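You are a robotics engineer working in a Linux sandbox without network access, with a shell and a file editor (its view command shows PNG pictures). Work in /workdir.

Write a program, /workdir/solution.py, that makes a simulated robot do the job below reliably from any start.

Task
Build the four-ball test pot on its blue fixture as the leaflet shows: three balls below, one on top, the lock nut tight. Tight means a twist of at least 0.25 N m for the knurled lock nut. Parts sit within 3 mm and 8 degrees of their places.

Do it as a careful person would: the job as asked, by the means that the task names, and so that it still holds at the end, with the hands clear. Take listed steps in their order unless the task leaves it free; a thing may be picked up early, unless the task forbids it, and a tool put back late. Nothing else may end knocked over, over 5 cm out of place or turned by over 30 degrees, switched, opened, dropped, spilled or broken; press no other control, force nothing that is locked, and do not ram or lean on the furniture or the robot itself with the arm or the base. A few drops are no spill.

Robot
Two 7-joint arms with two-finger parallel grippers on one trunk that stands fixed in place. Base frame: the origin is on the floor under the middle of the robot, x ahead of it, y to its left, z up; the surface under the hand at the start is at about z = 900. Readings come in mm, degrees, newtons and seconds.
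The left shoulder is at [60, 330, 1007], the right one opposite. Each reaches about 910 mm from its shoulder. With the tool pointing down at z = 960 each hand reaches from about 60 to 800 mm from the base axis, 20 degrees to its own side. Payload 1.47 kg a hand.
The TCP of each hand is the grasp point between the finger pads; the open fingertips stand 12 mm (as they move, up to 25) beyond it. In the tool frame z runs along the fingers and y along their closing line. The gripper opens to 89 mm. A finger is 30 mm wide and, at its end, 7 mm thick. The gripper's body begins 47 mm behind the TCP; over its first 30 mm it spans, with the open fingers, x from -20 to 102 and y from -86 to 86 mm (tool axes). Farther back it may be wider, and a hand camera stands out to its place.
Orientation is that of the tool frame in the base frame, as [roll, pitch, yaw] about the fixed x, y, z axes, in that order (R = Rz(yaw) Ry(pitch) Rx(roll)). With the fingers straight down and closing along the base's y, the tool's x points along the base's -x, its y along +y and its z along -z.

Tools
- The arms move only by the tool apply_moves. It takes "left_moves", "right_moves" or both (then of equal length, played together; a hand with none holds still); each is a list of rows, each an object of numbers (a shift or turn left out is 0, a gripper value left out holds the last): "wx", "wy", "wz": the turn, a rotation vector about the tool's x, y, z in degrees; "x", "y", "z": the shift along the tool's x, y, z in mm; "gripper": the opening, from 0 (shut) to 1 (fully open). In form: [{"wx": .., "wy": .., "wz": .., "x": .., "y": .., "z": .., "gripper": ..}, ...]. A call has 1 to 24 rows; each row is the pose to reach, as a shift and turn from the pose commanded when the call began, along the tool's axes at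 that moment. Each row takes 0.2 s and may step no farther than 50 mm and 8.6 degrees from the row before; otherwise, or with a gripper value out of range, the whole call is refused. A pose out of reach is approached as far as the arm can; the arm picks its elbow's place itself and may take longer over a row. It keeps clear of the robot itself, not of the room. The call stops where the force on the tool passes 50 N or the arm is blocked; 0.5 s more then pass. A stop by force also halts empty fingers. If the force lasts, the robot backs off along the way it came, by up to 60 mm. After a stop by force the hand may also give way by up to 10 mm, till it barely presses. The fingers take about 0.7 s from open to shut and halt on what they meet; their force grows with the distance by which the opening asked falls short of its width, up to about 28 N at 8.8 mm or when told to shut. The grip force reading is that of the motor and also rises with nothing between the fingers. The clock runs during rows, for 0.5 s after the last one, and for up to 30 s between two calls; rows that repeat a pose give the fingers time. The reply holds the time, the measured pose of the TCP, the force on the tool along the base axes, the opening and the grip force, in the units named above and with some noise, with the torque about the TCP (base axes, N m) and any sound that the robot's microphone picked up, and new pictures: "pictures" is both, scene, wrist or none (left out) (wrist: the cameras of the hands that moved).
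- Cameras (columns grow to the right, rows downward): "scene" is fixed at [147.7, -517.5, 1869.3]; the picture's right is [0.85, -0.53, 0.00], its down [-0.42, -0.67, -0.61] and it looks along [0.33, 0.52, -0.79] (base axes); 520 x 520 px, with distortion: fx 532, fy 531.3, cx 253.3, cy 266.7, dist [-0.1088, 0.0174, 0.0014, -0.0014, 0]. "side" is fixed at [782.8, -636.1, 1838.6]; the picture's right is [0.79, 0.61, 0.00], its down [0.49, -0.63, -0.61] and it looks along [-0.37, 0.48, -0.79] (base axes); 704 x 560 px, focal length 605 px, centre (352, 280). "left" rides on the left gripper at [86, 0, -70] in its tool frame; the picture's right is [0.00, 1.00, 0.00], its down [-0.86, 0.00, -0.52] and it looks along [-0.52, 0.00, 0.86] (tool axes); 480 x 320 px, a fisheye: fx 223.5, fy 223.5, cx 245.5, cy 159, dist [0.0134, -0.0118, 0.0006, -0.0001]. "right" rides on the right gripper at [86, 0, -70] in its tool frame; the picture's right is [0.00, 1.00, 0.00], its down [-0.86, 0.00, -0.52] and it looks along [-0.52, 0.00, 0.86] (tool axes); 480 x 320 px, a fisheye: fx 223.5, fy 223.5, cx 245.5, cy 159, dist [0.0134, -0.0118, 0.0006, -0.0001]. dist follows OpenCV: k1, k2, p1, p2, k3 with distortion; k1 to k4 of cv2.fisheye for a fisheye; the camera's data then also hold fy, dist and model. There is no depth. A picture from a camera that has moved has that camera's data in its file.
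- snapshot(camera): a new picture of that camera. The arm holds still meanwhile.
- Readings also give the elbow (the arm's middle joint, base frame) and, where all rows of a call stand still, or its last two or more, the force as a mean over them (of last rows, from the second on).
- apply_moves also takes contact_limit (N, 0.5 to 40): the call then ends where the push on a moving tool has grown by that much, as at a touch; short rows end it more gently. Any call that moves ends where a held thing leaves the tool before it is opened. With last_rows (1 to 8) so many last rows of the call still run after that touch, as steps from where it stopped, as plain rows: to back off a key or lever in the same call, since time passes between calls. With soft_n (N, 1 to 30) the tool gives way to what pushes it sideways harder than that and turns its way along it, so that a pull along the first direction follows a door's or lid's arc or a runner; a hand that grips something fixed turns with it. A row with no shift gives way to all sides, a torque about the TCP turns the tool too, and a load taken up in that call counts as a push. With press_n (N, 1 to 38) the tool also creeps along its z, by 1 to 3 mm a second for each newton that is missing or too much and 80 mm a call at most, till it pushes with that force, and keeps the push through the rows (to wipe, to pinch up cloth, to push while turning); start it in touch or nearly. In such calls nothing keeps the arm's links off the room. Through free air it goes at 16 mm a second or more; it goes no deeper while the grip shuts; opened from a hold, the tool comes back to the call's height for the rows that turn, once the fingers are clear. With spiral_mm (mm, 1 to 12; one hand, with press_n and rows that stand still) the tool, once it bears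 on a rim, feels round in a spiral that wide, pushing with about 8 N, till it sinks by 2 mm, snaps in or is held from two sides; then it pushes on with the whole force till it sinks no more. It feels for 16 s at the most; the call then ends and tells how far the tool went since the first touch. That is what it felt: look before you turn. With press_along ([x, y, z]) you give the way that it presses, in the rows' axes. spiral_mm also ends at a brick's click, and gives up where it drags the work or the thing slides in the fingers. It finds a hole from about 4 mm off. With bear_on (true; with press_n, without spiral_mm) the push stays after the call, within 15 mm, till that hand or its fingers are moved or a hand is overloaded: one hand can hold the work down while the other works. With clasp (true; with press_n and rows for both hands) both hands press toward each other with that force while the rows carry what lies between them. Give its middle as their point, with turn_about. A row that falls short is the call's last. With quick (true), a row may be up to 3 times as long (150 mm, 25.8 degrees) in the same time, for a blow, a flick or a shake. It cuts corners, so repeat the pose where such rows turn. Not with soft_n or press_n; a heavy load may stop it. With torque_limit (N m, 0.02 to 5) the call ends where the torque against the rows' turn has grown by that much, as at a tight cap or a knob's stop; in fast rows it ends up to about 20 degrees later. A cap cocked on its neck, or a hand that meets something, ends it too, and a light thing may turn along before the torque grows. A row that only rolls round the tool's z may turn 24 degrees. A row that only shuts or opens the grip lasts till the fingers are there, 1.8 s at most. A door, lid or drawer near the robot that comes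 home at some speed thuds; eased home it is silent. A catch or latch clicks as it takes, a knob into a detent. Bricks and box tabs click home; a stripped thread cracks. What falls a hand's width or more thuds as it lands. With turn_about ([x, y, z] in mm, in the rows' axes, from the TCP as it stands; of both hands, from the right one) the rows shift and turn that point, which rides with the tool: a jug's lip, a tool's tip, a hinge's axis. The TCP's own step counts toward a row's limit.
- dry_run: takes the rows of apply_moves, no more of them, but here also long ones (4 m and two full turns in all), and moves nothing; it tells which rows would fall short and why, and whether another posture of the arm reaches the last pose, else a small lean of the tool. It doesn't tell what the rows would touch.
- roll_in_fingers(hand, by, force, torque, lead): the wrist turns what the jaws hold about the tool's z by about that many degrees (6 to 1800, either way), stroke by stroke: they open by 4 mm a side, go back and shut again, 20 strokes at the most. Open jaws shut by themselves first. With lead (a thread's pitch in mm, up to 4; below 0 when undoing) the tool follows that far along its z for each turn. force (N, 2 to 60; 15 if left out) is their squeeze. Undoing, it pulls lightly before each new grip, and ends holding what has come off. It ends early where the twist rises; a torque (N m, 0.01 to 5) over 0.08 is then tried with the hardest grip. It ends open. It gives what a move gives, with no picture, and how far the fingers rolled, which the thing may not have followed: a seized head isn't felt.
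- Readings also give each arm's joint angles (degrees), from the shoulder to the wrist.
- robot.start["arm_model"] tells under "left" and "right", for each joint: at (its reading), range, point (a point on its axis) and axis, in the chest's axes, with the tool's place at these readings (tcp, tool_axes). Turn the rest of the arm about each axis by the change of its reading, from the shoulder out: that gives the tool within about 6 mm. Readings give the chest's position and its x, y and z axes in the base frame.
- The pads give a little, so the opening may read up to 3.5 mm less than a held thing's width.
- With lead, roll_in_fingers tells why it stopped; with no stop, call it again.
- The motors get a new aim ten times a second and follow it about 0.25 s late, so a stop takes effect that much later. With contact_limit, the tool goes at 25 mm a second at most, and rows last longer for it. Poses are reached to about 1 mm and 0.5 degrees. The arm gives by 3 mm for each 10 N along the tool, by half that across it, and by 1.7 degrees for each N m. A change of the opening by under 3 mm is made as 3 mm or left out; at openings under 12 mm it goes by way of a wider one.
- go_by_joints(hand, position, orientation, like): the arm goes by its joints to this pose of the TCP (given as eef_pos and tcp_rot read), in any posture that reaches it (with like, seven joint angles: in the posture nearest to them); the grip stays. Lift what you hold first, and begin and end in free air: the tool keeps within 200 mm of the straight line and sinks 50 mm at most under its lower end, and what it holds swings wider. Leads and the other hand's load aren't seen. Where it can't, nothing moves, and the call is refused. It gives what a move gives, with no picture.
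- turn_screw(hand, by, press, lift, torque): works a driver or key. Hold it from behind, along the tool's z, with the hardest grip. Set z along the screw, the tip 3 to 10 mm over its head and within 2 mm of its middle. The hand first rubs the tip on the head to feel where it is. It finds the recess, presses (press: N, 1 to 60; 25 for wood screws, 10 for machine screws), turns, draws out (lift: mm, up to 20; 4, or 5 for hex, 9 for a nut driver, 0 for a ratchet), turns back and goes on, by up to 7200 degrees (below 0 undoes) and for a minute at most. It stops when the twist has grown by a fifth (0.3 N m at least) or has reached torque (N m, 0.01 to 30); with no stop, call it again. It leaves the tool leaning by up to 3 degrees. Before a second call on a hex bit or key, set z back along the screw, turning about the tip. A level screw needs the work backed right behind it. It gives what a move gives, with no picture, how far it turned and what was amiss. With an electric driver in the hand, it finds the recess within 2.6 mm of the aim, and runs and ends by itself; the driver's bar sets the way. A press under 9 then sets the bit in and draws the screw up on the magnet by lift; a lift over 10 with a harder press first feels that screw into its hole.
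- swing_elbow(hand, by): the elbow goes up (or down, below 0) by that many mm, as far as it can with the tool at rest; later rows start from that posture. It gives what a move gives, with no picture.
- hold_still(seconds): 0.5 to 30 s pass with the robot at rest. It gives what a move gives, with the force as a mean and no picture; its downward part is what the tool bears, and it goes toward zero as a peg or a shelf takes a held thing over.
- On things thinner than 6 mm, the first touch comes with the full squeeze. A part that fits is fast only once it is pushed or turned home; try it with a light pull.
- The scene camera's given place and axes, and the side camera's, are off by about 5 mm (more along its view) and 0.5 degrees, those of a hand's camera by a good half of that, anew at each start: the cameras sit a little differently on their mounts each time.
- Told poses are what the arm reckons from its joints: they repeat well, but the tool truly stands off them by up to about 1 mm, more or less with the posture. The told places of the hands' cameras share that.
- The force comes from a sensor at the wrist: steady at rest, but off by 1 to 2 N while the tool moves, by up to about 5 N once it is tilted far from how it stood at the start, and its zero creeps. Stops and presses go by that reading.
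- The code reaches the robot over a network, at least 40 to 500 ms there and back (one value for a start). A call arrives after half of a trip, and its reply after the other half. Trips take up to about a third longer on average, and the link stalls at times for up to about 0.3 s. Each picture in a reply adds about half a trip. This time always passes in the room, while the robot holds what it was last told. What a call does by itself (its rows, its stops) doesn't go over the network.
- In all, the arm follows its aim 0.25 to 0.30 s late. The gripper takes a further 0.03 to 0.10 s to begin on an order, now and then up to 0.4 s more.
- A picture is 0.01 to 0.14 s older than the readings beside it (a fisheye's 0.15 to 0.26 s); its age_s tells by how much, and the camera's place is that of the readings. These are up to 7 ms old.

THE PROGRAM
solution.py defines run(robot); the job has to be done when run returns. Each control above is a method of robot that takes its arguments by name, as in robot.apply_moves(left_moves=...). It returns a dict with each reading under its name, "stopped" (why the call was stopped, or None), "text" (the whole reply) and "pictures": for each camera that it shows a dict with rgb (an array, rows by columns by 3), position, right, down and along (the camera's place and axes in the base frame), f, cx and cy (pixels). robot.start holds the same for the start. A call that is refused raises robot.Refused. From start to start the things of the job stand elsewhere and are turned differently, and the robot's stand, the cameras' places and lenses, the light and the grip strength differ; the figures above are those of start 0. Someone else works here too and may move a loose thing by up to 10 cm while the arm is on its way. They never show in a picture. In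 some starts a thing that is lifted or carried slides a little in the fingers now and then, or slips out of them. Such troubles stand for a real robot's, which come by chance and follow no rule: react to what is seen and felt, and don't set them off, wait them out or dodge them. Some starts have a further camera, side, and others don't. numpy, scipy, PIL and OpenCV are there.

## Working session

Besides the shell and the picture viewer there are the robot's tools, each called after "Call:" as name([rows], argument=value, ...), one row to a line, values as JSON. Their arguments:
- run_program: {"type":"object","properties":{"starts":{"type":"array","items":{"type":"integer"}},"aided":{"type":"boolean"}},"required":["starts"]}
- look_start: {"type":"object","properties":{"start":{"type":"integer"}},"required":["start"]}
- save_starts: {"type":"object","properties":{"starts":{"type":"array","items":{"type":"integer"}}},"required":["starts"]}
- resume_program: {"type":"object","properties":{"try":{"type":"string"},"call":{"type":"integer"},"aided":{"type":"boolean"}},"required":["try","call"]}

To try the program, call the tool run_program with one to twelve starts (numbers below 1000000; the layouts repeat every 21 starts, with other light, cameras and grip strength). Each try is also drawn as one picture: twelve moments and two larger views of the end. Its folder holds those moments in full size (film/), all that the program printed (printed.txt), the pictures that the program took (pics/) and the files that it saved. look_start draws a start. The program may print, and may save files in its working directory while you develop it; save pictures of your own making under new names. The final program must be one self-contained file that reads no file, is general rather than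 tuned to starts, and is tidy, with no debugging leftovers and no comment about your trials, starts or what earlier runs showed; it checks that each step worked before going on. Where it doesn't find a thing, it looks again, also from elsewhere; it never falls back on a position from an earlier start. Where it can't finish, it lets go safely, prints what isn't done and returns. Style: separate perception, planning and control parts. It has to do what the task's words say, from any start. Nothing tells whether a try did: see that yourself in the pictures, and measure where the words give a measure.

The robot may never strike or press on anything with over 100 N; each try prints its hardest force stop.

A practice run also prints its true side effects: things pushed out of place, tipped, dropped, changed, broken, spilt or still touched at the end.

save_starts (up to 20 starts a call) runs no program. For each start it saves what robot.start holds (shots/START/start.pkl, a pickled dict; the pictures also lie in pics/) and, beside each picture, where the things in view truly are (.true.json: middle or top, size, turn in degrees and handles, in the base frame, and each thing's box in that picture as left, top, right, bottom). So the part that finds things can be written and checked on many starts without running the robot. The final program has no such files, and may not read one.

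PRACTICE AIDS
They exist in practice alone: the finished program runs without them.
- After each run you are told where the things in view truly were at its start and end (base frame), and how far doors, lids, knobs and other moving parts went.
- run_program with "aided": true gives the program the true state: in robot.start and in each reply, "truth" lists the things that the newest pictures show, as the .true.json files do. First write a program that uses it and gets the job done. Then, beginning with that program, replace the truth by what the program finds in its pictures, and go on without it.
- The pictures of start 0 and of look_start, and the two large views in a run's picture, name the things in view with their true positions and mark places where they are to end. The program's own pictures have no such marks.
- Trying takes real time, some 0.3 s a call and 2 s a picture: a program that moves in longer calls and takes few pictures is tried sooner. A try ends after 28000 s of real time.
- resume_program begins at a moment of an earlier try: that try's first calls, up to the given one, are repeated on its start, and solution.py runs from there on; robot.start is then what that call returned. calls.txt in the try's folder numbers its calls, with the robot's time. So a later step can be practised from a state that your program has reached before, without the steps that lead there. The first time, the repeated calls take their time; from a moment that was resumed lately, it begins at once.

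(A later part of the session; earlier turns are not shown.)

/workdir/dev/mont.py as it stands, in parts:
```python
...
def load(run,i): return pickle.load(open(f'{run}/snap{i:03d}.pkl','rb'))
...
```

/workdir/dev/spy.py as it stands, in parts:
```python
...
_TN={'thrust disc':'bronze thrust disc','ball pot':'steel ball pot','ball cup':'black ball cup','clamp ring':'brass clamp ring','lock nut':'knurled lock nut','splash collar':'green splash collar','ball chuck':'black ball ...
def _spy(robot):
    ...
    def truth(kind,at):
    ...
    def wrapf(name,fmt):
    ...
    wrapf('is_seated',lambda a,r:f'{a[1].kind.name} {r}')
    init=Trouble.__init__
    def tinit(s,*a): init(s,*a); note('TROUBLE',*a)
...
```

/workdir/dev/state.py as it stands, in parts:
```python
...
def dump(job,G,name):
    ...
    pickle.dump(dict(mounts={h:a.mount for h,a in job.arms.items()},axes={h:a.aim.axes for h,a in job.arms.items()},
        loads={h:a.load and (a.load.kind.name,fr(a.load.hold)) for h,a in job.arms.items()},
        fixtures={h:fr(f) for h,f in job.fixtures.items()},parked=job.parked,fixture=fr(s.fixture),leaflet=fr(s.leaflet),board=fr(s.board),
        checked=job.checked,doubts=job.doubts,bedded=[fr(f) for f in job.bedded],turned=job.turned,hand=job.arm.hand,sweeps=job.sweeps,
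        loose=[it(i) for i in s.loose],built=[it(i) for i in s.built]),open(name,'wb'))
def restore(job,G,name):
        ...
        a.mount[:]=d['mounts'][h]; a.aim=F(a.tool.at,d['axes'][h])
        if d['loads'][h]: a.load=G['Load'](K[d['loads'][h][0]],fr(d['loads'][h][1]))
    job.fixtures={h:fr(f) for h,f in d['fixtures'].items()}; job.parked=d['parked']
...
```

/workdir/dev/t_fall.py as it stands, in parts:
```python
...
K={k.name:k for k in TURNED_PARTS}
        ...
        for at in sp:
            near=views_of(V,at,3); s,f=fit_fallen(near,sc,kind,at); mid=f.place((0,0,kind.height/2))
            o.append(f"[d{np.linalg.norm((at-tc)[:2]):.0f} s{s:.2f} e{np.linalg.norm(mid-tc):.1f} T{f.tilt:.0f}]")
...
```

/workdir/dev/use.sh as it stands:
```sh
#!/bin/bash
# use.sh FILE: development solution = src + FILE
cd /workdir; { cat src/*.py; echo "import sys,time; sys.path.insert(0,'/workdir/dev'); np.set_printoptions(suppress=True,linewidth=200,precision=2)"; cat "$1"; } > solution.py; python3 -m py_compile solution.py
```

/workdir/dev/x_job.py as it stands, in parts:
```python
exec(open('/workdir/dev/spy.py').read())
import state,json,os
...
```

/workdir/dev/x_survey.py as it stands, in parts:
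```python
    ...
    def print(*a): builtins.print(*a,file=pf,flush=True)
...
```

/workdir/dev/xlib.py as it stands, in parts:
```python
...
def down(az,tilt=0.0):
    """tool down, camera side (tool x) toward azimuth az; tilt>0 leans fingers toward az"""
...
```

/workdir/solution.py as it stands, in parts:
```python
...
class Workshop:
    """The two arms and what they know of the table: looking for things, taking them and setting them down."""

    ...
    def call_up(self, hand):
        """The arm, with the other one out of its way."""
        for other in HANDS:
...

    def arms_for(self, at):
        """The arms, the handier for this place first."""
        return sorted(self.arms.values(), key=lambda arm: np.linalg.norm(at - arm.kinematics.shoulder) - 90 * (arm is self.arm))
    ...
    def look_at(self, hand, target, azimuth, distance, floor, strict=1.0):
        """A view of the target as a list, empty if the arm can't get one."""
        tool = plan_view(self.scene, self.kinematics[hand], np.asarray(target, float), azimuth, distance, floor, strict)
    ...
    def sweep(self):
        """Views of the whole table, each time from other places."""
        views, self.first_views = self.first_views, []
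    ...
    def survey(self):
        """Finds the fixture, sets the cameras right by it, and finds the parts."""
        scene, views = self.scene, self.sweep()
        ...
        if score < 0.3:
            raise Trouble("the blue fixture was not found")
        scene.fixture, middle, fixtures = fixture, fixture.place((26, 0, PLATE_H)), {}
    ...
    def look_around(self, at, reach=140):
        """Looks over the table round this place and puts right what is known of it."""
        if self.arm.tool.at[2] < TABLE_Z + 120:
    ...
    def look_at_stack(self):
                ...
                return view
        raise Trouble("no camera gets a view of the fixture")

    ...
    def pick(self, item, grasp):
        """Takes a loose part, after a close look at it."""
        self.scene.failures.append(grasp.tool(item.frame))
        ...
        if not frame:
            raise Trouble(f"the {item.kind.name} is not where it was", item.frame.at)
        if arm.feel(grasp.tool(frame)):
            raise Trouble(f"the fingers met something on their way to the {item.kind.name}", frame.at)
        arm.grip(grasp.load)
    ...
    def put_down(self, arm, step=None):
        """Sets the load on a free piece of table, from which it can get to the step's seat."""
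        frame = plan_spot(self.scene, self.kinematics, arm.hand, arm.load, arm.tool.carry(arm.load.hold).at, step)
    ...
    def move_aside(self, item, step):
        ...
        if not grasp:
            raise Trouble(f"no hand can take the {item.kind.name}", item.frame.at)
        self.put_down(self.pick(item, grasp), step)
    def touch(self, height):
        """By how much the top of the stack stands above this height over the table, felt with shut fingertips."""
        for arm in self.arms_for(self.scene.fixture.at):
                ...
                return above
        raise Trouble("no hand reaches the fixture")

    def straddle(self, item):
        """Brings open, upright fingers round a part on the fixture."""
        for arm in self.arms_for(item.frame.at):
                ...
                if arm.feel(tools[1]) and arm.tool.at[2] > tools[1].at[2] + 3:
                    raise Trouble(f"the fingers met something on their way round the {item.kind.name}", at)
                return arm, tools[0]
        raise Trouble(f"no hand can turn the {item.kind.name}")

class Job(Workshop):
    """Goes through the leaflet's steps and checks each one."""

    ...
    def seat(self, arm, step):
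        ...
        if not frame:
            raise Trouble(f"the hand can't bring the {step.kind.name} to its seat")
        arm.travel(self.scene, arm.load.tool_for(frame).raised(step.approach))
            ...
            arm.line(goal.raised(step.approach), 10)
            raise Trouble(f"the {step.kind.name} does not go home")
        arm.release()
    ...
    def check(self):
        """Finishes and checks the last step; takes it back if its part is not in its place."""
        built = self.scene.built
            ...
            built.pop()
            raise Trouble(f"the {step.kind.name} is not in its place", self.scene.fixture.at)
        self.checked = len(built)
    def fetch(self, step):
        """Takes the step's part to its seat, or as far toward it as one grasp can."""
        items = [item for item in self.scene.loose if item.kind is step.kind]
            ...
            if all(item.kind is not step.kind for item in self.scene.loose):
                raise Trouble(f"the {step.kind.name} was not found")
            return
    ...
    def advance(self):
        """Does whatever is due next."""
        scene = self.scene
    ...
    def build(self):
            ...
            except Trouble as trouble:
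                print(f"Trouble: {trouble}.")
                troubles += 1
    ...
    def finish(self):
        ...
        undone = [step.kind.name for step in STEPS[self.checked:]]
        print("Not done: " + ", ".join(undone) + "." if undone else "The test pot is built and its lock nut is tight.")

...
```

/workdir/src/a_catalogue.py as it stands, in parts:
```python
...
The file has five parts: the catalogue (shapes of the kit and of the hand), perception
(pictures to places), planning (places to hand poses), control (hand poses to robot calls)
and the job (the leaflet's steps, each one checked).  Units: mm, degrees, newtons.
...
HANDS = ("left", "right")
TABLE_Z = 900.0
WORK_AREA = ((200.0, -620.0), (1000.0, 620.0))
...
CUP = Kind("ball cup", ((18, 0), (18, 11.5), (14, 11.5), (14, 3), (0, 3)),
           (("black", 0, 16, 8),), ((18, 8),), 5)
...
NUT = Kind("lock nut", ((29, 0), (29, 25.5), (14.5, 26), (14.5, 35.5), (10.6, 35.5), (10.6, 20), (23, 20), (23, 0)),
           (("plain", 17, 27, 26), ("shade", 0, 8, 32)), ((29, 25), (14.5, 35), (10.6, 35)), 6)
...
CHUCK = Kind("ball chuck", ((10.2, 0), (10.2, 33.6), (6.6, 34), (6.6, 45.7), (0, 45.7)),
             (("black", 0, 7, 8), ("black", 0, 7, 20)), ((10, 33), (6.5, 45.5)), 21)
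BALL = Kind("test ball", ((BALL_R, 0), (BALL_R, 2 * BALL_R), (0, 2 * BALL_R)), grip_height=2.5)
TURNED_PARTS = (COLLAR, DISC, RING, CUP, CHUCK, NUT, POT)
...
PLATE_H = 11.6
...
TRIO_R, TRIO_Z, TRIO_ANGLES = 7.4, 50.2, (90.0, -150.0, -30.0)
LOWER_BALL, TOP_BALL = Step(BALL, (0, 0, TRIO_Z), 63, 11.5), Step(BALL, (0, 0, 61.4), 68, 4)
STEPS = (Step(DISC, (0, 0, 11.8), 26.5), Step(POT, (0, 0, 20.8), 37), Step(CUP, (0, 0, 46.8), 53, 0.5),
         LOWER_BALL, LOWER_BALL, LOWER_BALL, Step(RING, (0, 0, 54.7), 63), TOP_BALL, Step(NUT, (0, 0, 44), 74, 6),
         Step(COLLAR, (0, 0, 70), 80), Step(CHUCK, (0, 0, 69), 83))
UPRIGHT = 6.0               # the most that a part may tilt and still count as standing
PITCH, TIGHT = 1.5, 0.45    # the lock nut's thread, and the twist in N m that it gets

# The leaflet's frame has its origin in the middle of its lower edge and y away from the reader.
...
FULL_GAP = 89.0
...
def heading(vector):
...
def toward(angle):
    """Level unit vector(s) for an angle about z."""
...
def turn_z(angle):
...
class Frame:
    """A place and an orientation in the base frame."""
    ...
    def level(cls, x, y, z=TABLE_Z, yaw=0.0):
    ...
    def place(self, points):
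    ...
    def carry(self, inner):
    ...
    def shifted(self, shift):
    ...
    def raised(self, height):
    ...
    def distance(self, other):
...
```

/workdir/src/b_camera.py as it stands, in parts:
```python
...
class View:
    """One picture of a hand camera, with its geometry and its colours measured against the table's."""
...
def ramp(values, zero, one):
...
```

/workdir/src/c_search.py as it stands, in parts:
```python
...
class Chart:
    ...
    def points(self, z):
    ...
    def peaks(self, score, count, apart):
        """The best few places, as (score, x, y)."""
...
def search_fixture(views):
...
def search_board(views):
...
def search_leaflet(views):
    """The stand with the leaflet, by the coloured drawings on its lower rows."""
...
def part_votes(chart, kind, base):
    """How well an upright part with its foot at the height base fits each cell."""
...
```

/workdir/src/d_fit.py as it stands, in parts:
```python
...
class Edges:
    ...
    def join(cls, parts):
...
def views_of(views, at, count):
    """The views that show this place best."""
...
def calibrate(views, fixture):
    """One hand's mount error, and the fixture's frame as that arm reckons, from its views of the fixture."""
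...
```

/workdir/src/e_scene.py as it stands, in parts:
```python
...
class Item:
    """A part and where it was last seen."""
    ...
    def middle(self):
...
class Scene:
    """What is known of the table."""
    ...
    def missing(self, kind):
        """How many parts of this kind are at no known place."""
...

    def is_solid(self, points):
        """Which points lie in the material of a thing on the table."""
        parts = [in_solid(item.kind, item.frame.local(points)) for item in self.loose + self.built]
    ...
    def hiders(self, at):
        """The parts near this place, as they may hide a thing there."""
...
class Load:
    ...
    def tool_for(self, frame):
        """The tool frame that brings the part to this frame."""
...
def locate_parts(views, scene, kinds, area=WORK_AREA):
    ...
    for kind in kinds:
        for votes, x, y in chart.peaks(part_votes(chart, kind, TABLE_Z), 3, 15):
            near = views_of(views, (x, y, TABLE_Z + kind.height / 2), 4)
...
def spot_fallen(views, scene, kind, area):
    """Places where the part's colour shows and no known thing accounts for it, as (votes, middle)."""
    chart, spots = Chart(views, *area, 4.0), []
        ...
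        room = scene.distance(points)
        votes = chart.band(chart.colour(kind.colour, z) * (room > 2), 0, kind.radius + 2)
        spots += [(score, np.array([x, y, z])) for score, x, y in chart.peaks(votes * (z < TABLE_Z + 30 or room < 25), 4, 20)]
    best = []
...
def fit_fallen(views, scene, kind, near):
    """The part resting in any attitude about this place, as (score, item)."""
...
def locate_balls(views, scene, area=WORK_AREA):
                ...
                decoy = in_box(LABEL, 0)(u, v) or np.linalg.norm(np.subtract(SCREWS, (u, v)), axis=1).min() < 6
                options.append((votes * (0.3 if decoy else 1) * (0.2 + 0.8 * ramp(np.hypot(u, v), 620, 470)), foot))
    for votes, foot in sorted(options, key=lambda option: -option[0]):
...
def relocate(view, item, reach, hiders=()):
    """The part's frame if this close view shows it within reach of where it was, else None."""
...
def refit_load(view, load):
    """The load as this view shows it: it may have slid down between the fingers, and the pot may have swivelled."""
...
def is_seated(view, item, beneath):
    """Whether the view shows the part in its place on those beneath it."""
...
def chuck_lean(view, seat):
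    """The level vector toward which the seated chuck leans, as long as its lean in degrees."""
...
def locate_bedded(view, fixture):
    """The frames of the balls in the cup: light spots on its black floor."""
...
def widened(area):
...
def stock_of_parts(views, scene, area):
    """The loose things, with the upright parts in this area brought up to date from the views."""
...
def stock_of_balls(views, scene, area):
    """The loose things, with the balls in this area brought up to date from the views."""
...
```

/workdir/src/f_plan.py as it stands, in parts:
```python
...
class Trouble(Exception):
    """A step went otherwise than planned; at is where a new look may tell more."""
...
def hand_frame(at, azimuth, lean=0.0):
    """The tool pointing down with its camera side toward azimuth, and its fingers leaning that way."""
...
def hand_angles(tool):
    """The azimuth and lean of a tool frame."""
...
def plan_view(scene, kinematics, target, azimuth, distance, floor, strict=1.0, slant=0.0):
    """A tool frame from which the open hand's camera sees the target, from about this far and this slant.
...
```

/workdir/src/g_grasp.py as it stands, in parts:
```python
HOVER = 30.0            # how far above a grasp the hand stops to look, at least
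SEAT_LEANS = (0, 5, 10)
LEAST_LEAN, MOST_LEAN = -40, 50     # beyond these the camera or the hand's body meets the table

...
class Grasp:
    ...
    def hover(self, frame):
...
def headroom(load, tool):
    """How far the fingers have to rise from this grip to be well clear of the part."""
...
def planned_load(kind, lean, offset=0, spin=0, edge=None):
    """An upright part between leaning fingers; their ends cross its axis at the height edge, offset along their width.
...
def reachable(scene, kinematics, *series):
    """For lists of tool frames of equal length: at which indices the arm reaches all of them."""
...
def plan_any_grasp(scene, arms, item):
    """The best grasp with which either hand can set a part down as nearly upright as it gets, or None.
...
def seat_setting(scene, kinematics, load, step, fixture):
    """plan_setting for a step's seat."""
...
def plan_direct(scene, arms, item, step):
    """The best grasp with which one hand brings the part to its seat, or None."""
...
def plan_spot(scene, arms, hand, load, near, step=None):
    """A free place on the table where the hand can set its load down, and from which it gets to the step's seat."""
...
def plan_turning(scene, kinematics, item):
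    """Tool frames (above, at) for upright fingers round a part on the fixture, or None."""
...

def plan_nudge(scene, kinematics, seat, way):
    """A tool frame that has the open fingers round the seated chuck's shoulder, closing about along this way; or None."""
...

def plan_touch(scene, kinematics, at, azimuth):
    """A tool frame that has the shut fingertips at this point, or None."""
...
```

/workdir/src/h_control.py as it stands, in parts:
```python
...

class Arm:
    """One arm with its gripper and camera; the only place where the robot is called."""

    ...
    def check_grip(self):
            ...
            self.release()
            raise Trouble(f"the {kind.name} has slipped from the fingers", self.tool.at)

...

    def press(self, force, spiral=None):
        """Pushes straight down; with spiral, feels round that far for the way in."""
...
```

```bash
cd /workdir && cat > /tmp/far.py <<'EOF'
import sys; sys.path.insert(0,'/workdir/dev')
from lib import *
for r in sorted(glob.glob('runs/020_*')):
    th={}
    for i in range(22):
        for t in load(r,i)['truth'] or []: th[(t['name'],tuple(t['centre']))]=t
    T=list(th.values()); fx=pickle.load(open(r+'/state_end.pkl','rb'))['fixture'][0]
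    print(r[-2:],fx[:2],' '.join(f"{t['name'].split()[-1][:4]}({t['centre'][0]:.0f},{t['centre'][1]:.0f})d{np.hypot(*(t['centre']-fx)[:2]):.0f}" for t in T if np.hypot(*(t['centre']-fx)[:2])>330))
EOF
python3 /tmp/far.py; cat dev/mont.py
```

```text
42 [590.37  70.52] ball(545,-282)d355 ball(456,-235)d334 gaug(495,630)d568 boar(495,700)d637 gask(495,688)d625 head(610,690)d620
43 [590.39  20.22] cup(413,313)d342 ball(399,-249)d330 gaug(495,580)d568 gask(495,638)d625 boar(495,650)d637 head(610,640)d620
44 [590.01 -78.29] ball(721,-427)d373 ball(668,-432)d362 nut(530,-448)d375 gaug(495,480)d566 gask(495,538)d624 boar(495,550)d635 head(610,540)d619 leaf(868,650)d780
45 [589.74 -80.49] chuc(515,-456)d383 gaug(495,480)d568 gask(495,538)d626 boar(495,550)d638 head(610,540)d621 leaf(868,650)d782
46 [690.86 -80.17] ball(554,-422)d368 gaug(595,480)d568 boar(595,550)d637 gask(595,538)d626 head(710,540)d620
47 [639.52 -29.69] ball(725,-367)d348 gaug(545,530)d568 gask(545,588)d625 boar(545,600)d637 head(660,590)d620
48 [589.41  70.27] ball(556,-284)d356 ball(588,-262)d332 gaug(495,630)d568 boar(495,700)d637 gask(495,688)d625 head(610,690)d620
49 [589.58  69.41] coll(818,-187)d343 gaug(495,630)d569 boar(495,700)d638 gask(495,688)d626 head(610,690)d621
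import cv2,numpy as np,pickle,sys
def load(run,i): return pickle.load(open(f'{run}/snap{i:03d}.pkl','rb'))
def mont(ims,cols,out,labels=None):
    ims=[i.copy() for i in ims]
    h=max(i.shape[0] for i in ims); w=max(i.shape[1] for i in ims)
    rows=(len(ims)+cols-1)//cols
    M=np.zeros((rows*h,cols*w,3),np.uint8)
    for k,i in enumerate(ims):
        if i.ndim==2: i=cv2.cvtColor(i,cv2.COLOR_GRAY2BGR)
        if labels: cv2.putText(i,str(labels[k]),(4,16),0,0.5,(255,0,0),1,cv2.LINE_AA)
        M[k//cols*h:k//cols*h+i.shape[0],k%cols*w:k%cols*w+i.shape[1]]=i
    cv2.imwrite(out,M[:,:,::-1])
def z(a,f): return cv2.resize(np.ascontiguousarray(a),None,fx=f,fy=f,interpolation=cv2.INTER_CUBIC)
```

```bash
cd /workdir && python3 - <<'EOF'
def sub(f,a,b,n=1):
    s=open(f).read(); assert s.count(a)>=1,(f,a); open(f,'w').write(s.replace(a,b,n))
e='src/e_scene.py'
sub(e,'''    def is_solid(self, points):
''','''    def belonging(self, at):
        """How likely, up to 1, a thing at this place is one of the kit's: these lie round the fixture."""
        return 0.2 + 0.8 * ramp(np.linalg.norm((at - self.fixture.at)[..., :2], axis=-1), 600, 470)

    def is_solid(self, points):
''')
sub(e,"options.append((votes * (0.3 if decoy else 1) * (0.2 + 0.8 * ramp(np.hypot(u, v), 620, 470)), foot))","options.append((votes * (0.3 if decoy else 1) * scene.belonging(foot), foot))")
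sub(e,"chart.peaks(part_votes(chart, kind, TABLE_Z), 3, 15)","chart.peaks(part_votes(chart, kind, TABLE_Z) * scene.belonging(chart.points(TABLE_Z)), 3, 15)")
sub(e,"0, kind.radius + 2)\n","0, kind.radius + 2) * scene.belonging(points)\n")
sub(e,'''"""Places where the part's colour shows and no known thing accounts for it, as (votes, middle)."""''','''"""The few places where the part's colour shows most and no known thing accounts for it."""''')
h='src/h_control.py'
sub(h,'''class Arm:
''','''class Slip(Trouble):
    """The load has left the fingers."""


class Arm:
''')
sub(h,'raise Trouble(f"the {kind.name} has slipped','raise Slip(f"the {kind.name} has slipped')
EOF
cat > src/i_job.py <<'EOF'


# ======================================================================================
# The job
# ======================================================================================

SIDE = {"left": 1, "right": -1}
MOST_TROUBLES = 30


class Workshop:
    """The two arms and what they know of the table: looking for things, taking them and setting them down."""

    def __init__(self, robot):
        self.arms = {hand: Arm(robot, hand) for hand in HANDS}
        self.kinematics = {hand: arm.kinematics for hand, arm in self.arms.items()}
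        self.arm = self.arms[HANDS[0]]      # the one at work
        self.parked = set()
        self.scene = Scene()
        self.fixtures = {}                  # the fixture's frame as each arm reckons it
        self.doubts = []                    # places that need a new look
        self.unsteady = set()               # kinds that may have come to rest in any attitude
        self.sweeps = 0
        self.first_views = [View(picture, hand, self.arms[hand].tool, self.arms[hand].gap, self.arms[hand].mount)
                            for hand, picture in robot.start["pictures"].items() if hand in HANDS]

    # ---- hands ----

    def park(self, hand):
        if hand not in self.parked:
            self.arms[hand].travel(self.scene, hand_frame((300, 450 * SIDE[hand], 1150), 0))
            self.parked.add(hand)

    def call_up(self, hand):
        """The arm, with the other one out of its way."""
        for other in HANDS:
            if other != hand:
                self.park(other)
        self.parked.discard(hand)
        self.arm = self.arms[hand]
        return self.arm

    def arms_for(self, at):
        """The arms, the handier for this place first."""
        return sorted(self.arms.values(), key=lambda arm: np.linalg.norm(at - arm.kinematics.shoulder) - 90 * (arm is self.arm))

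    # ---- looking ----

    def look_at(self, hand, target, azimuth, distance, floor, strict=1.0, slant=0.0):
        """A view of the target as a list, empty if the arm can't get one."""
        tool = plan_view(self.scene, self.kinematics[hand], np.asarray(target, float), azimuth, distance, floor, strict, slant)
        if not tool:
            return []
        arm = self.call_up(hand)
        arm.travel(self.scene, tool)
        return [arm.look()]

    def sweep(self):
        """Views of the whole table, each time from other places."""
        views, self.first_views = self.first_views, []
        aside, azimuth = 50 * min(self.sweeps, 1) * toward(130 * self.sweeps), (0, 40, -40)[self.sweeps % 3]
        self.sweeps += 1
        for hand in HANDS:
            arm = self.call_up(hand)
            arm.travel(self.scene, hand_frame((520, 120 * SIDE[hand], 1200), 0, 58))
            arm.set_gap(FULL_GAP)
            views.append(arm.look())
            if not self.fixtures:
                score, leaflet = search_leaflet(views)
                self.scene.leaflet = leaflet if score > 0.45 else self.scene.leaflet
            for x, y in ((380, 90), (380, 330), (580, 330), (780, 330), (780, 90), (580, 90)):
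                views += self.look_at(hand, aside + (x, y * SIDE[hand], TABLE_Z), azimuth, 250, TABLE_Z + 140)
        return views

    def survey(self):
        """Finds the fixture, sets the cameras right by it, and finds the parts."""
        scene, views = self.scene, self.sweep()
        score, fixture = search_fixture(views)
        if score < 0.3:
            raise Trouble("the blue fixture was not found")
        scene.fixture, middle, fixtures = fixture, fixture.place((26, 0, PLATE_H)), {}
        for hand in reversed(HANDS):
            for turn in (-110, 0, 110):
                views += self.look_at(hand, middle, self.kinematics[hand].outward(middle) + turn * SIDE[hand], 170, TABLE_Z + 90)
            own = views_of([view for view in views if view.hand == hand], middle, 7)
            self.arms[hand].mount[:], fixtures[hand] = calibrate(own, fixture)
        scene.fixture, self.fixtures = fixtures[self.arms_for(middle)[0].hand], fixtures
        score, board = search_board(views)
        scene.board = board if score > 0.4 else None
        self.take_stock(views, WORK_AREA)

    def look_around(self, at, reach=150):
        """Looks over the table round this place and puts right what is known of it."""
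        if self.arm.tool.at[2] < TABLE_Z + 120:
            self.arm.rise(55)
        arm, views = self.arms_for(at)[0], []
        outward = arm.kinematics.outward(at)
        self.call_up(arm.hand).set_gap(FULL_GAP)
        for shift in np.vstack([np.zeros(3), 0.6 * reach * toward(outward + np.array([45, 135, 225, 315]))]):
            views += self.look_at(arm.hand, (*(at + shift)[:2], TABLE_Z), outward, 220, TABLE_Z + 120, 0.3)
        self.take_stock(views, (at[:2] - reach, at[:2] + reach))

    def look_closely(self, at):
        """Near, slanting views of this place from three sides."""
        hand, views = self.arms_for(at)[0].hand, []
        for turn in (-90, 0, 90):
            views += self.look_at(hand, at, self.kinematics[hand].outward(at) + turn, 150, at[2] + 65, 0.5, 30)
        return views

    def take_stock(self, views, area):
        """Brings the loose things in this area up to date."""
        scene = self.scene
        scene.loose = stock_of_parts(views, scene, area)
        for kind in TURNED_PARTS:
            if scene.missing(kind) or kind in self.unsteady:
                self.find_fallen(views, kind, widened(area))
        scene.loose = stock_of_balls(views, scene, area)

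    def find_fallen(self, views, kind, area):
        """Looks for a part that may rest in any attitude, and on anything."""
        scene = self.scene
        scene.loose = [item for item in scene.loose if item.kind is not kind]
        fits = [fit_fallen(views_of(views, at, 3), scene, kind, at) for at in spot_fallen(views, scene, kind, area)]
        for score, item in sorted(fits, key=lambda fit: -fit[0])[:2]:
            near = self.look_closely(item.middle) if score > 0.13 else []
            if near:
                score, item = fit_fallen(near, scene, kind, item.middle)
                if score > 0.2:
                    scene.loose.append(item)
                    self.unsteady.discard(kind)
                    return

    def look_at_stack(self):
        top = self.scene.fixture.place((0, 0, STEPS[len(self.scene.built) - 1].entry))
        for arm in self.arms_for(top):
            azimuth = hand_angles(arm.tool)[0] if arm.tool.distance(self.scene.fixture) < 100 else arm.kinematics.outward(top)
            for view in self.look_at(arm.hand, top, azimuth, 130, top[2] + 50, 0.5):
                return view
        raise Trouble("no camera gets a view of the fixture")

    # ---- handling ----

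    def pick(self, item, grasp):
        """Takes a loose part, after a close look at it."""
        scene = self.scene
        scene.failures.append(grasp.tool(item.frame))
        arm = self.call_up(grasp.hand)
        arm.travel(scene, grasp.hover(item.frame))
        arm.set_gap(grasp.gap)
        scene.loose.remove(item)
        frame = relocate(arm.look(), item, 8, scene.hiders(item.middle))
        if not frame:
            raise Trouble(f"the {item.kind.name} is not where it was", item.frame.at)
        self.unsteady.add(item.kind)
        if arm.feel(grasp.tool(frame)):
            raise Trouble(f"the fingers met something on their way to the {item.kind.name}", frame.at)
        arm.grip(grasp.load)
        scene.failures.pop()
        arm.line(arm.aim.raised(20 if frame.at[2] < TABLE_Z + 15 else 35), 10)
        return arm

    def put_down(self, arm, step=None):
        """Sets the load on a free piece of table, from which it can get to the step's seat."""
        load = arm.load
        frame = plan_spot(self.scene, self.kinematics, arm.hand, load, arm.tool.carry(load.hold).at, step)
        tool = load.tool_for(frame)
        arm.travel(self.scene, tool.raised(20))
        arm.feel(tool.raised(-4))
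        arm.release()
        if frame.tilt > 2 * UPRIGHT:
            self.doubts.append(frame.at)
        else:
            self.unsteady.discard(load.kind)
        self.scene.loose.append(Item(load.kind, frame if frame.tilt > 2 * UPRIGHT else Frame.level(*frame.at[:2], yaw=frame.yaw)))
        arm.rise(headroom(load, tool))

    def move_aside(self, item, step):
        grasp = plan_any_grasp(self.scene, self.kinematics, item)
        if not grasp:
            raise Trouble(f"no hand can take the {item.kind.name}", item.frame.at)
        self.put_down(self.pick(item, grasp), step)

    def touch(self, height):
        """By how much the top of the stack stands above this height over the table, felt with shut fingertips."""
        for arm in self.arms_for(self.scene.fixture.at):
            at = self.fixtures[arm.hand].place((0, 0, height))
            tool = plan_touch(self.scene, arm.kinematics, at, arm.kinematics.outward(at))
            if tool:
                self.call_up(arm.hand).set_gap(0)
                arm.travel(self.scene, tool.raised(15))
                arm.feel(tool.raised(-5), 4)
                above = arm.tool.at[2] - tool.at[2]
                arm.line(tool.raised(15))
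                return above
        raise Trouble("no hand reaches the fixture")

    def straddle(self, item):
        """Brings open, upright fingers round a part on the fixture."""
        for arm in self.arms_for(item.frame.at):
            at = self.fixtures[arm.hand].place((0, 0, item.frame.at[2] - self.scene.fixture.at[2]))
            tools = plan_turning(self.scene, arm.kinematics, Item(item.kind, Frame(at)))
            if tools:
                self.call_up(arm.hand).travel(self.scene, tools[0])
                arm.set_gap(2 * item.kind.radius + 12)
                if arm.feel(tools[1]) and arm.tool.at[2] > tools[1].at[2] + 3:
                    raise Trouble(f"the fingers met something on their way round the {item.kind.name}", at)
                return arm, tools[0]
        raise Trouble(f"no hand can turn the {item.kind.name}")


class Job(Workshop):
    """Goes through the leaflet's steps and checks each one."""

    def __init__(self, robot):
        super().__init__(robot)
        self.checked = 0        # how many of the built parts have been found to sit right
        self.bedded = []        # frames of the balls last seen in the cup
        self.turned = 0.0       # how far the lock nut has been screwed on

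    def step_for(self, kind):
        return next((step for step in STEPS[len(self.scene.built):] if step.kind is kind), None)

    # ---- placing ----

    def lower(self, arm, step, frame):
        """Brings the part in the fingers over its seat and feels it down to this frame."""
        arm.travel(self.scene, arm.load.tool_for(frame).raised(step.approach))
        if step.kind is not BALL:
            arm.load = refit_load(arm.look(), arm.load)
        goal = arm.load.tool_for(frame)
        arm.feel(goal if step.kind is BALL else goal.raised(-3))
        for spiral in () if step.kind is BALL else (None, 3):
            if arm.tool.at[2] > goal.at[2] + 2:
                arm.press(8, spiral)
        if arm.tool.at[2] > goal.at[2] + (6 if step.kind is BALL else 2.5):
            arm.line(goal.raised(step.approach), 10)
            raise Trouble(f"the {step.kind.name} does not go home", frame.at)
        arm.release()

    def seat(self, arm, step):
        """Puts the part in the fingers in its seat.  If it slips out right above that, the check will tell."""
        load = arm.load
        frame = seat_setting(self.scene, arm.kinematics, load, step, self.fixtures[arm.hand])
        if not frame:
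            raise Trouble(f"the hand can't bring the {step.kind.name} to its seat")
        try:
            self.lower(arm, step, frame)
        except Slip:
            if arm.tool.carry(load.hold).distance(frame) > 25:
                raise
        self.scene.built.append(Item(step.kind, frame.raised(-step.drop)))
        self.unsteady.discard(step.kind)
        if step.kind is NUT:
            self.turned = 0.0
        arm.rise(headroom(load, arm.tool))

    def fetch(self, step):
        """Takes the step's part to its seat, or as far toward it as one grasp can."""
        items = [item for item in self.scene.loose if item.kind is step.kind]
        if not items:
            self.take_stock(self.sweep(), WORK_AREA)
            if all(item.kind is not step.kind for item in self.scene.loose):
                raise Trouble(f"the {step.kind.name} was not found")
            return
        if step is LOWER_BALL:
            step = plan_ball_seat(self.scene.fixture, self.bedded)
        options = [(plan_direct(self.scene, self.kinematics, item, step), item) for item in items]
        grasp, item = min(options, key=lambda option: option[0].cost if option[0] else np.inf)
        if grasp:
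            self.seat(self.pick(item, grasp), step)
        else:
            self.move_aside(item, step)

    # ---- finishing and checking ----

    def count_lower_balls(self):
        """Looks into the cup and books the balls that lie there; tells how far a full set is turned from its places."""
        view, built = self.look_at_stack(), self.scene.built
        self.bedded = locate_bedded(view, self.fixtures[view.hand])[:len(TRIO_ANGLES)]
        booked = len(built)
        built[STEPS.index(LOWER_BALL):] = [Item(BALL, frame) for frame in self.bedded]
        if len(built) < booked:
            raise Trouble("a ball is missing from the cup", self.scene.fixture.at)
        return trio_error(self.fixtures[view.hand], self.bedded) if len(self.bedded) == len(TRIO_ANGLES) else None

    def check_lower_balls(self):
        """Once three balls lie in the cup, beds them and turns them to their places."""
        if self.count_lower_balls() is None:
            return True
        for _ in range(4):
            if self.touch(TRIO_Z + BALL.height) > 2.5:
                return False
            error = self.count_lower_balls()
            if abs(error) < 10:
                break
            arm, above = self.straddle(next(item for item in self.scene.built if item.kind is CUP))
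            arm.roll(error, force=10)
            arm.line(above)
        return True

    def is_in_place(self, lift=0.0):
        """Whether a look shows the last part in its seat, or so far above it."""
        *beneath, item = self.scene.built
        return is_seated(self.look_at_stack(), Item(item.kind, item.frame.raised(lift)), beneath)

    def tighten(self):
        """Screws the lock nut down till it takes the full twist without turning; takes it off again if it binds early."""
        standing = max(STEPS[len(self.scene.built) - 1].drop - self.turned * PITCH / 360, 0)
        if not self.is_in_place(standing):
            return False
        arm, above = self.straddle(Item(NUT, self.scene.built[-1].frame.raised(max(standing, 2))))
        for _ in range(6):
            turned, tight = arm.roll(720, force=30, torque=TIGHT, lead=PITCH)
            self.turned += turned
            if tight and turned < 45:
                break
        home = tight and self.turned > NUT_TURN - 340
        if not home:
            arm.roll(-min(self.turned + 360, 1800), force=60, lead=-PITCH)
            arm.set_gap(2 * NUT.radius + 12)
        arm.line(above)
        return home and self.is_in_place()

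    def right_chuck(self):
        """The chuck has play in the nut's neck: where it leans far, a finger pushes it back."""
        for _ in range(2):
            view = self.look_at_stack()
            arm, seat = self.arms[view.hand], self.fixtures[view.hand].place(STEPS[-1].seat)
            lean = chuck_lean(view, seat)
            tools = plan_nudge(self.scene, arm.kinematics, seat, lean) if np.linalg.norm(lean) > CHUCK_LEAN else None
            if not tools:
                return
            above, around, pushed = tools
            arm.travel(self.scene, above)
            arm.set_gap(NUDGE_GAP)
            if not arm.feel(around):
                arm.feel(pushed, 2, 1.5)
                arm.line(around, 10)
            arm.line(above, 20)

    def check(self):
        """Finishes and checks the last step; takes it back if its part is not in its place."""
        built = self.scene.built
        step = STEPS[len(built) - 1]
        if step is LOWER_BALL:
            good = self.check_lower_balls()
        elif step is TOP_BALL:
            good = abs(self.touch(step.seat[2] + BALL.height)) < 3
        elif step.kind is NUT:
            good = self.tighten()
        else:
            good = self.is_in_place()
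        if not good:
            self.unsteady.add(built.pop().kind)
            raise Trouble(f"the {step.kind.name} is not in its place", self.scene.fixture.at)
        if step.kind is CHUCK:
            self.right_chuck()
        self.checked = len(built)

    # ---- the whole ----

    def advance(self):
        """Does whatever is due next."""
        scene = self.scene
        astray = [item for item in scene.loose if item.frame.at[2] > TABLE_Z + 3 or item.frame.tilt > UPRIGHT]
        if not self.fixtures:
            self.survey()
        elif self.arm.load:
            self.put_down(self.arm, self.step_for(self.arm.load.kind))
        elif self.doubts:
            self.look_around(self.doubts.pop())
        elif astray:
            item = max(astray, key=lambda item: item.middle[2])
            self.move_aside(item, self.step_for(item.kind))
        elif self.checked < len(scene.built):
            self.check()
        else:
            self.fetch(STEPS[len(scene.built)])

    def build(self):
        troubles = 0
        while self.checked < len(STEPS) and troubles < MOST_TROUBLES:
            try:
                self.advance()
            except Trouble as trouble:
                print(f"Trouble: {trouble}.")
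                troubles += 1
                if trouble.at is not None and self.fixtures:
                    self.doubts.append(trouble.at)
                    if np.linalg.norm((trouble.at - self.scene.fixture.at)[:2]) < 80:
                        self.checked = max(len(self.scene.built) - 1, 0)

    def finish(self):
        """Sets down any load, clears the hands away and reports."""
        arm = self.arm
        for action in (lambda: arm.load and self.put_down(arm), lambda: arm.load and arm.set_down(), lambda: self.park(arm.hand)):
            try:
                action()
            except Trouble as trouble:
                print(f"Trouble: {trouble}.")
        undone = [step.kind.name for step in STEPS[self.checked:]]
        print("Not done: " + ", ".join(undone) + "." if undone else "The test pot is built and its lock nut is tight.")


def run(robot):
    job = Job(robot)
    try:
        job.build()
    finally:
        job.finish()
EOF
python3 - <<'EOF'
def sub(f,a,b,n=1):
    s=open(f).read(); assert s.count(a)>=1,(f,a); open(f,'w').write(s.replace(a,b,n))
sub('/workdir/src/h_control.py','''    def press(self, force''','''    def set_down(self):
        """Lowers the load till something bears it, and lets go."""
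        self.feel(self.aim.raised(TABLE_Z - self.aim.at[2]))
        self.release()
        self.rise(60)

    def press(self, force''')
sub('/workdir/src/a_catalogue.py','''PITCH, TIGHT = 1.5, 0.45    # the lock nut's thread, and the twist in N m that it gets
''','''CHUCK_LEAN = 4.2            # the most that the seated chuck is left leaning
PITCH, NUT_TURN = 1.5, 1440 # the lock nut's thread, and the turn that takes it down
TIGHT = 0.45                # the twist in N m that the lock nut gets
''')
g='/workdir/src/g_grasp.py'
s=open(g).read(); i=s.index('def plan_nudge'); j=s.index('def plan_touch')
s=s[:i]+'''def plan_nudge(scene, kinematics, seat, lean):
    """Tool frames (above, round, pushed) with which one open finger pushes the seated chuck back from its lean; or None."""
    for turn, side, slope in sorted(product((0, -15, 15, -30, 30, -45, 45), (90, -90), (0, 5, 10, 20, 30)),
                                    key=lambda way: abs(way[0]) + way[2]):
        around = planned_load(CHUCK, slope).tool_for(Frame(seat + (0, 0, 4 - 0.2 * slope), turn_z(heading(lean) + turn + side)))
        tools = around.raised(HOVER + 5), around, around.shifted(-(NUDGE_GAP / 2 - CHUCK.radius + 1) * toward(heading(lean) + turn))
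        if reachable(scene, kinematics, *([tool] for tool in tools))[0]:
            return tools
    return None


'''+s[j:]
s=s.replace('''SEAT_LEANS = (0, 5, 10)
''','''NUDGE_GAP = 38.0
SEAT_LEANS = (0, 5, 10)
''')
open(g,'w').write(s)
sub('/workdir/dev/state.py',"(a.load.kind.name,fr(a.load.hold))","(a.load.kind.name,fr(a.load.hold),a.load.lean)")
sub('/workdir/dev/state.py',"fr(d['loads'][h][1]))","fr(d['loads'][h][1]),(d['loads'][h]+(0,))[2])")
sub('/workdir/dev/state.py',"sweeps=job.sweeps,","sweeps=job.sweeps,unsteady=[k.name for k in job.unsteady],failures=[fr(f) for f in s.failures],")
open('/workdir/dev/state.py','a').write("    job.unsteady={K[n] for n in d.get('unsteady',[])}; s.failures=[fr(f) for f in d.get('failures',[])]\n")
sub('/workdir/dev/spy.py',"    init=Trouble.__init__","""    wrapf('chuck_lean',lambda a,r:f'{r} {np.linalg.norm(r):.1f} '+truth(CHUCK,a[1]))
    wrapf('fit_fallen',lambda a,r:f'{a[2].name} near {a[3].round()} s{r[0]:.2f} mid {r[1].middle} T{r[1].frame.tilt:.0f} true '+' '.join(f"{t['centre']}T{t['tilt']}" for k,t in robot.seen.items() if k[0]==_TN[a[2].name]))
    wrapf('hollowness',lambda a,r:f'{r:.3f}')
    wrapf('locate_bedded',lambda a,r:f'{len(r)}')
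    def _g(a,r):
        if not r: return 'None'
        az,l=hand_angles(r.tool(a[2].frame)); return f'{a[2].kind.name} T{a[2].frame.tilt:.0f} {r.hand} az{az:.0f} lean{l:.0f}->{r.load.lean} gap{r.gap:.0f} cost{r.cost:.0f}'
    wrapf('plan_any_grasp',_g)
    init=Trouble.__init__""")
sub('/workdir/dev/t_fall.py',"s,f=fit_fallen(near,sc,kind,at);","s,f=fit_fallen(near,sc,kind,at); f=f.frame;")
EOF
dev/use.sh dev/x_job.py && ls dev/hook.py; (time python3 dev/t_plan.py 0 6 4 5) 2>&1 | tail -12
```

```text
0 False clear l0c12>(360,220); dis l0c4; pot l0c12; cup l0c5; bal r0c5; bal r0c5; bal r0c6; rin r0c7; bal l0c3; nut l0c5; col r25c28>(600,-120)r0c6; chu r5c21 13
6 False clear r0c16>(440,-140); dis r0c5; pot l0c12; cup l0c5; bal r0c5; bal r0c16>(420,-60)r0c5; bal r0c5; rin r0c6; bal r0c4; nut l5c23; col r10c33; chu l0c7 13
4 False dis r0c5; pot l0c16>(540,120)r0c7; cup r0c6; bal r5c22; bal r5c21; rin r15c26>(560,-80)r5c21; nut r5c20; col r5c22; chu r10c29 12
5 False clear r0c19>(520,40); dis l0c5; pot l0c11; cup r0c7; bal r0c4; bal r0c7; bal r0c6; rin r0c6; bal r0c6; nut r0c5; col r30c30>(500,-80)r0c5; chu r0c7 9

real	0m47.765s
user	0m47.649s
sys	0m0.129sls: cannot access 'dev/hook.py': No such file or directory
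```

```bash
cd /workdir && python3 - <<'EOF'
f='src/i_job.py'; s=open(f).read(); i=s.index('    def find_fallen'); j=s.index('    def look_at_stack')
s=s[:i]+'''    def find_fallen(self, views, kind, area):
        """Looks for a part that may rest in any attitude, and on anything."""
        rest = replace(self.scene, loose=[item for item in self.scene.loose if item.kind is not kind])
        fits = [fit_fallen(views_of(views, at, 3), rest, kind, at) for at in spot_fallen(views, rest, kind, area)]
        for score, item in sorted(fits, key=lambda fit: -fit[0])[:2]:
            near = self.look_closely(item.middle) if score > 0.13 else []
            if near:
                score, item = fit_fallen(near, rest, kind, item.middle)
                if score > 0.2:
                    self.scene.loose = rest.loose + [item]
                    self.unsteady.discard(kind)
                    return

'''+s[j:]
open(f,'w').write(s)
EOF
dev/use.sh dev/x_job.py
```

```text
(no output)
```

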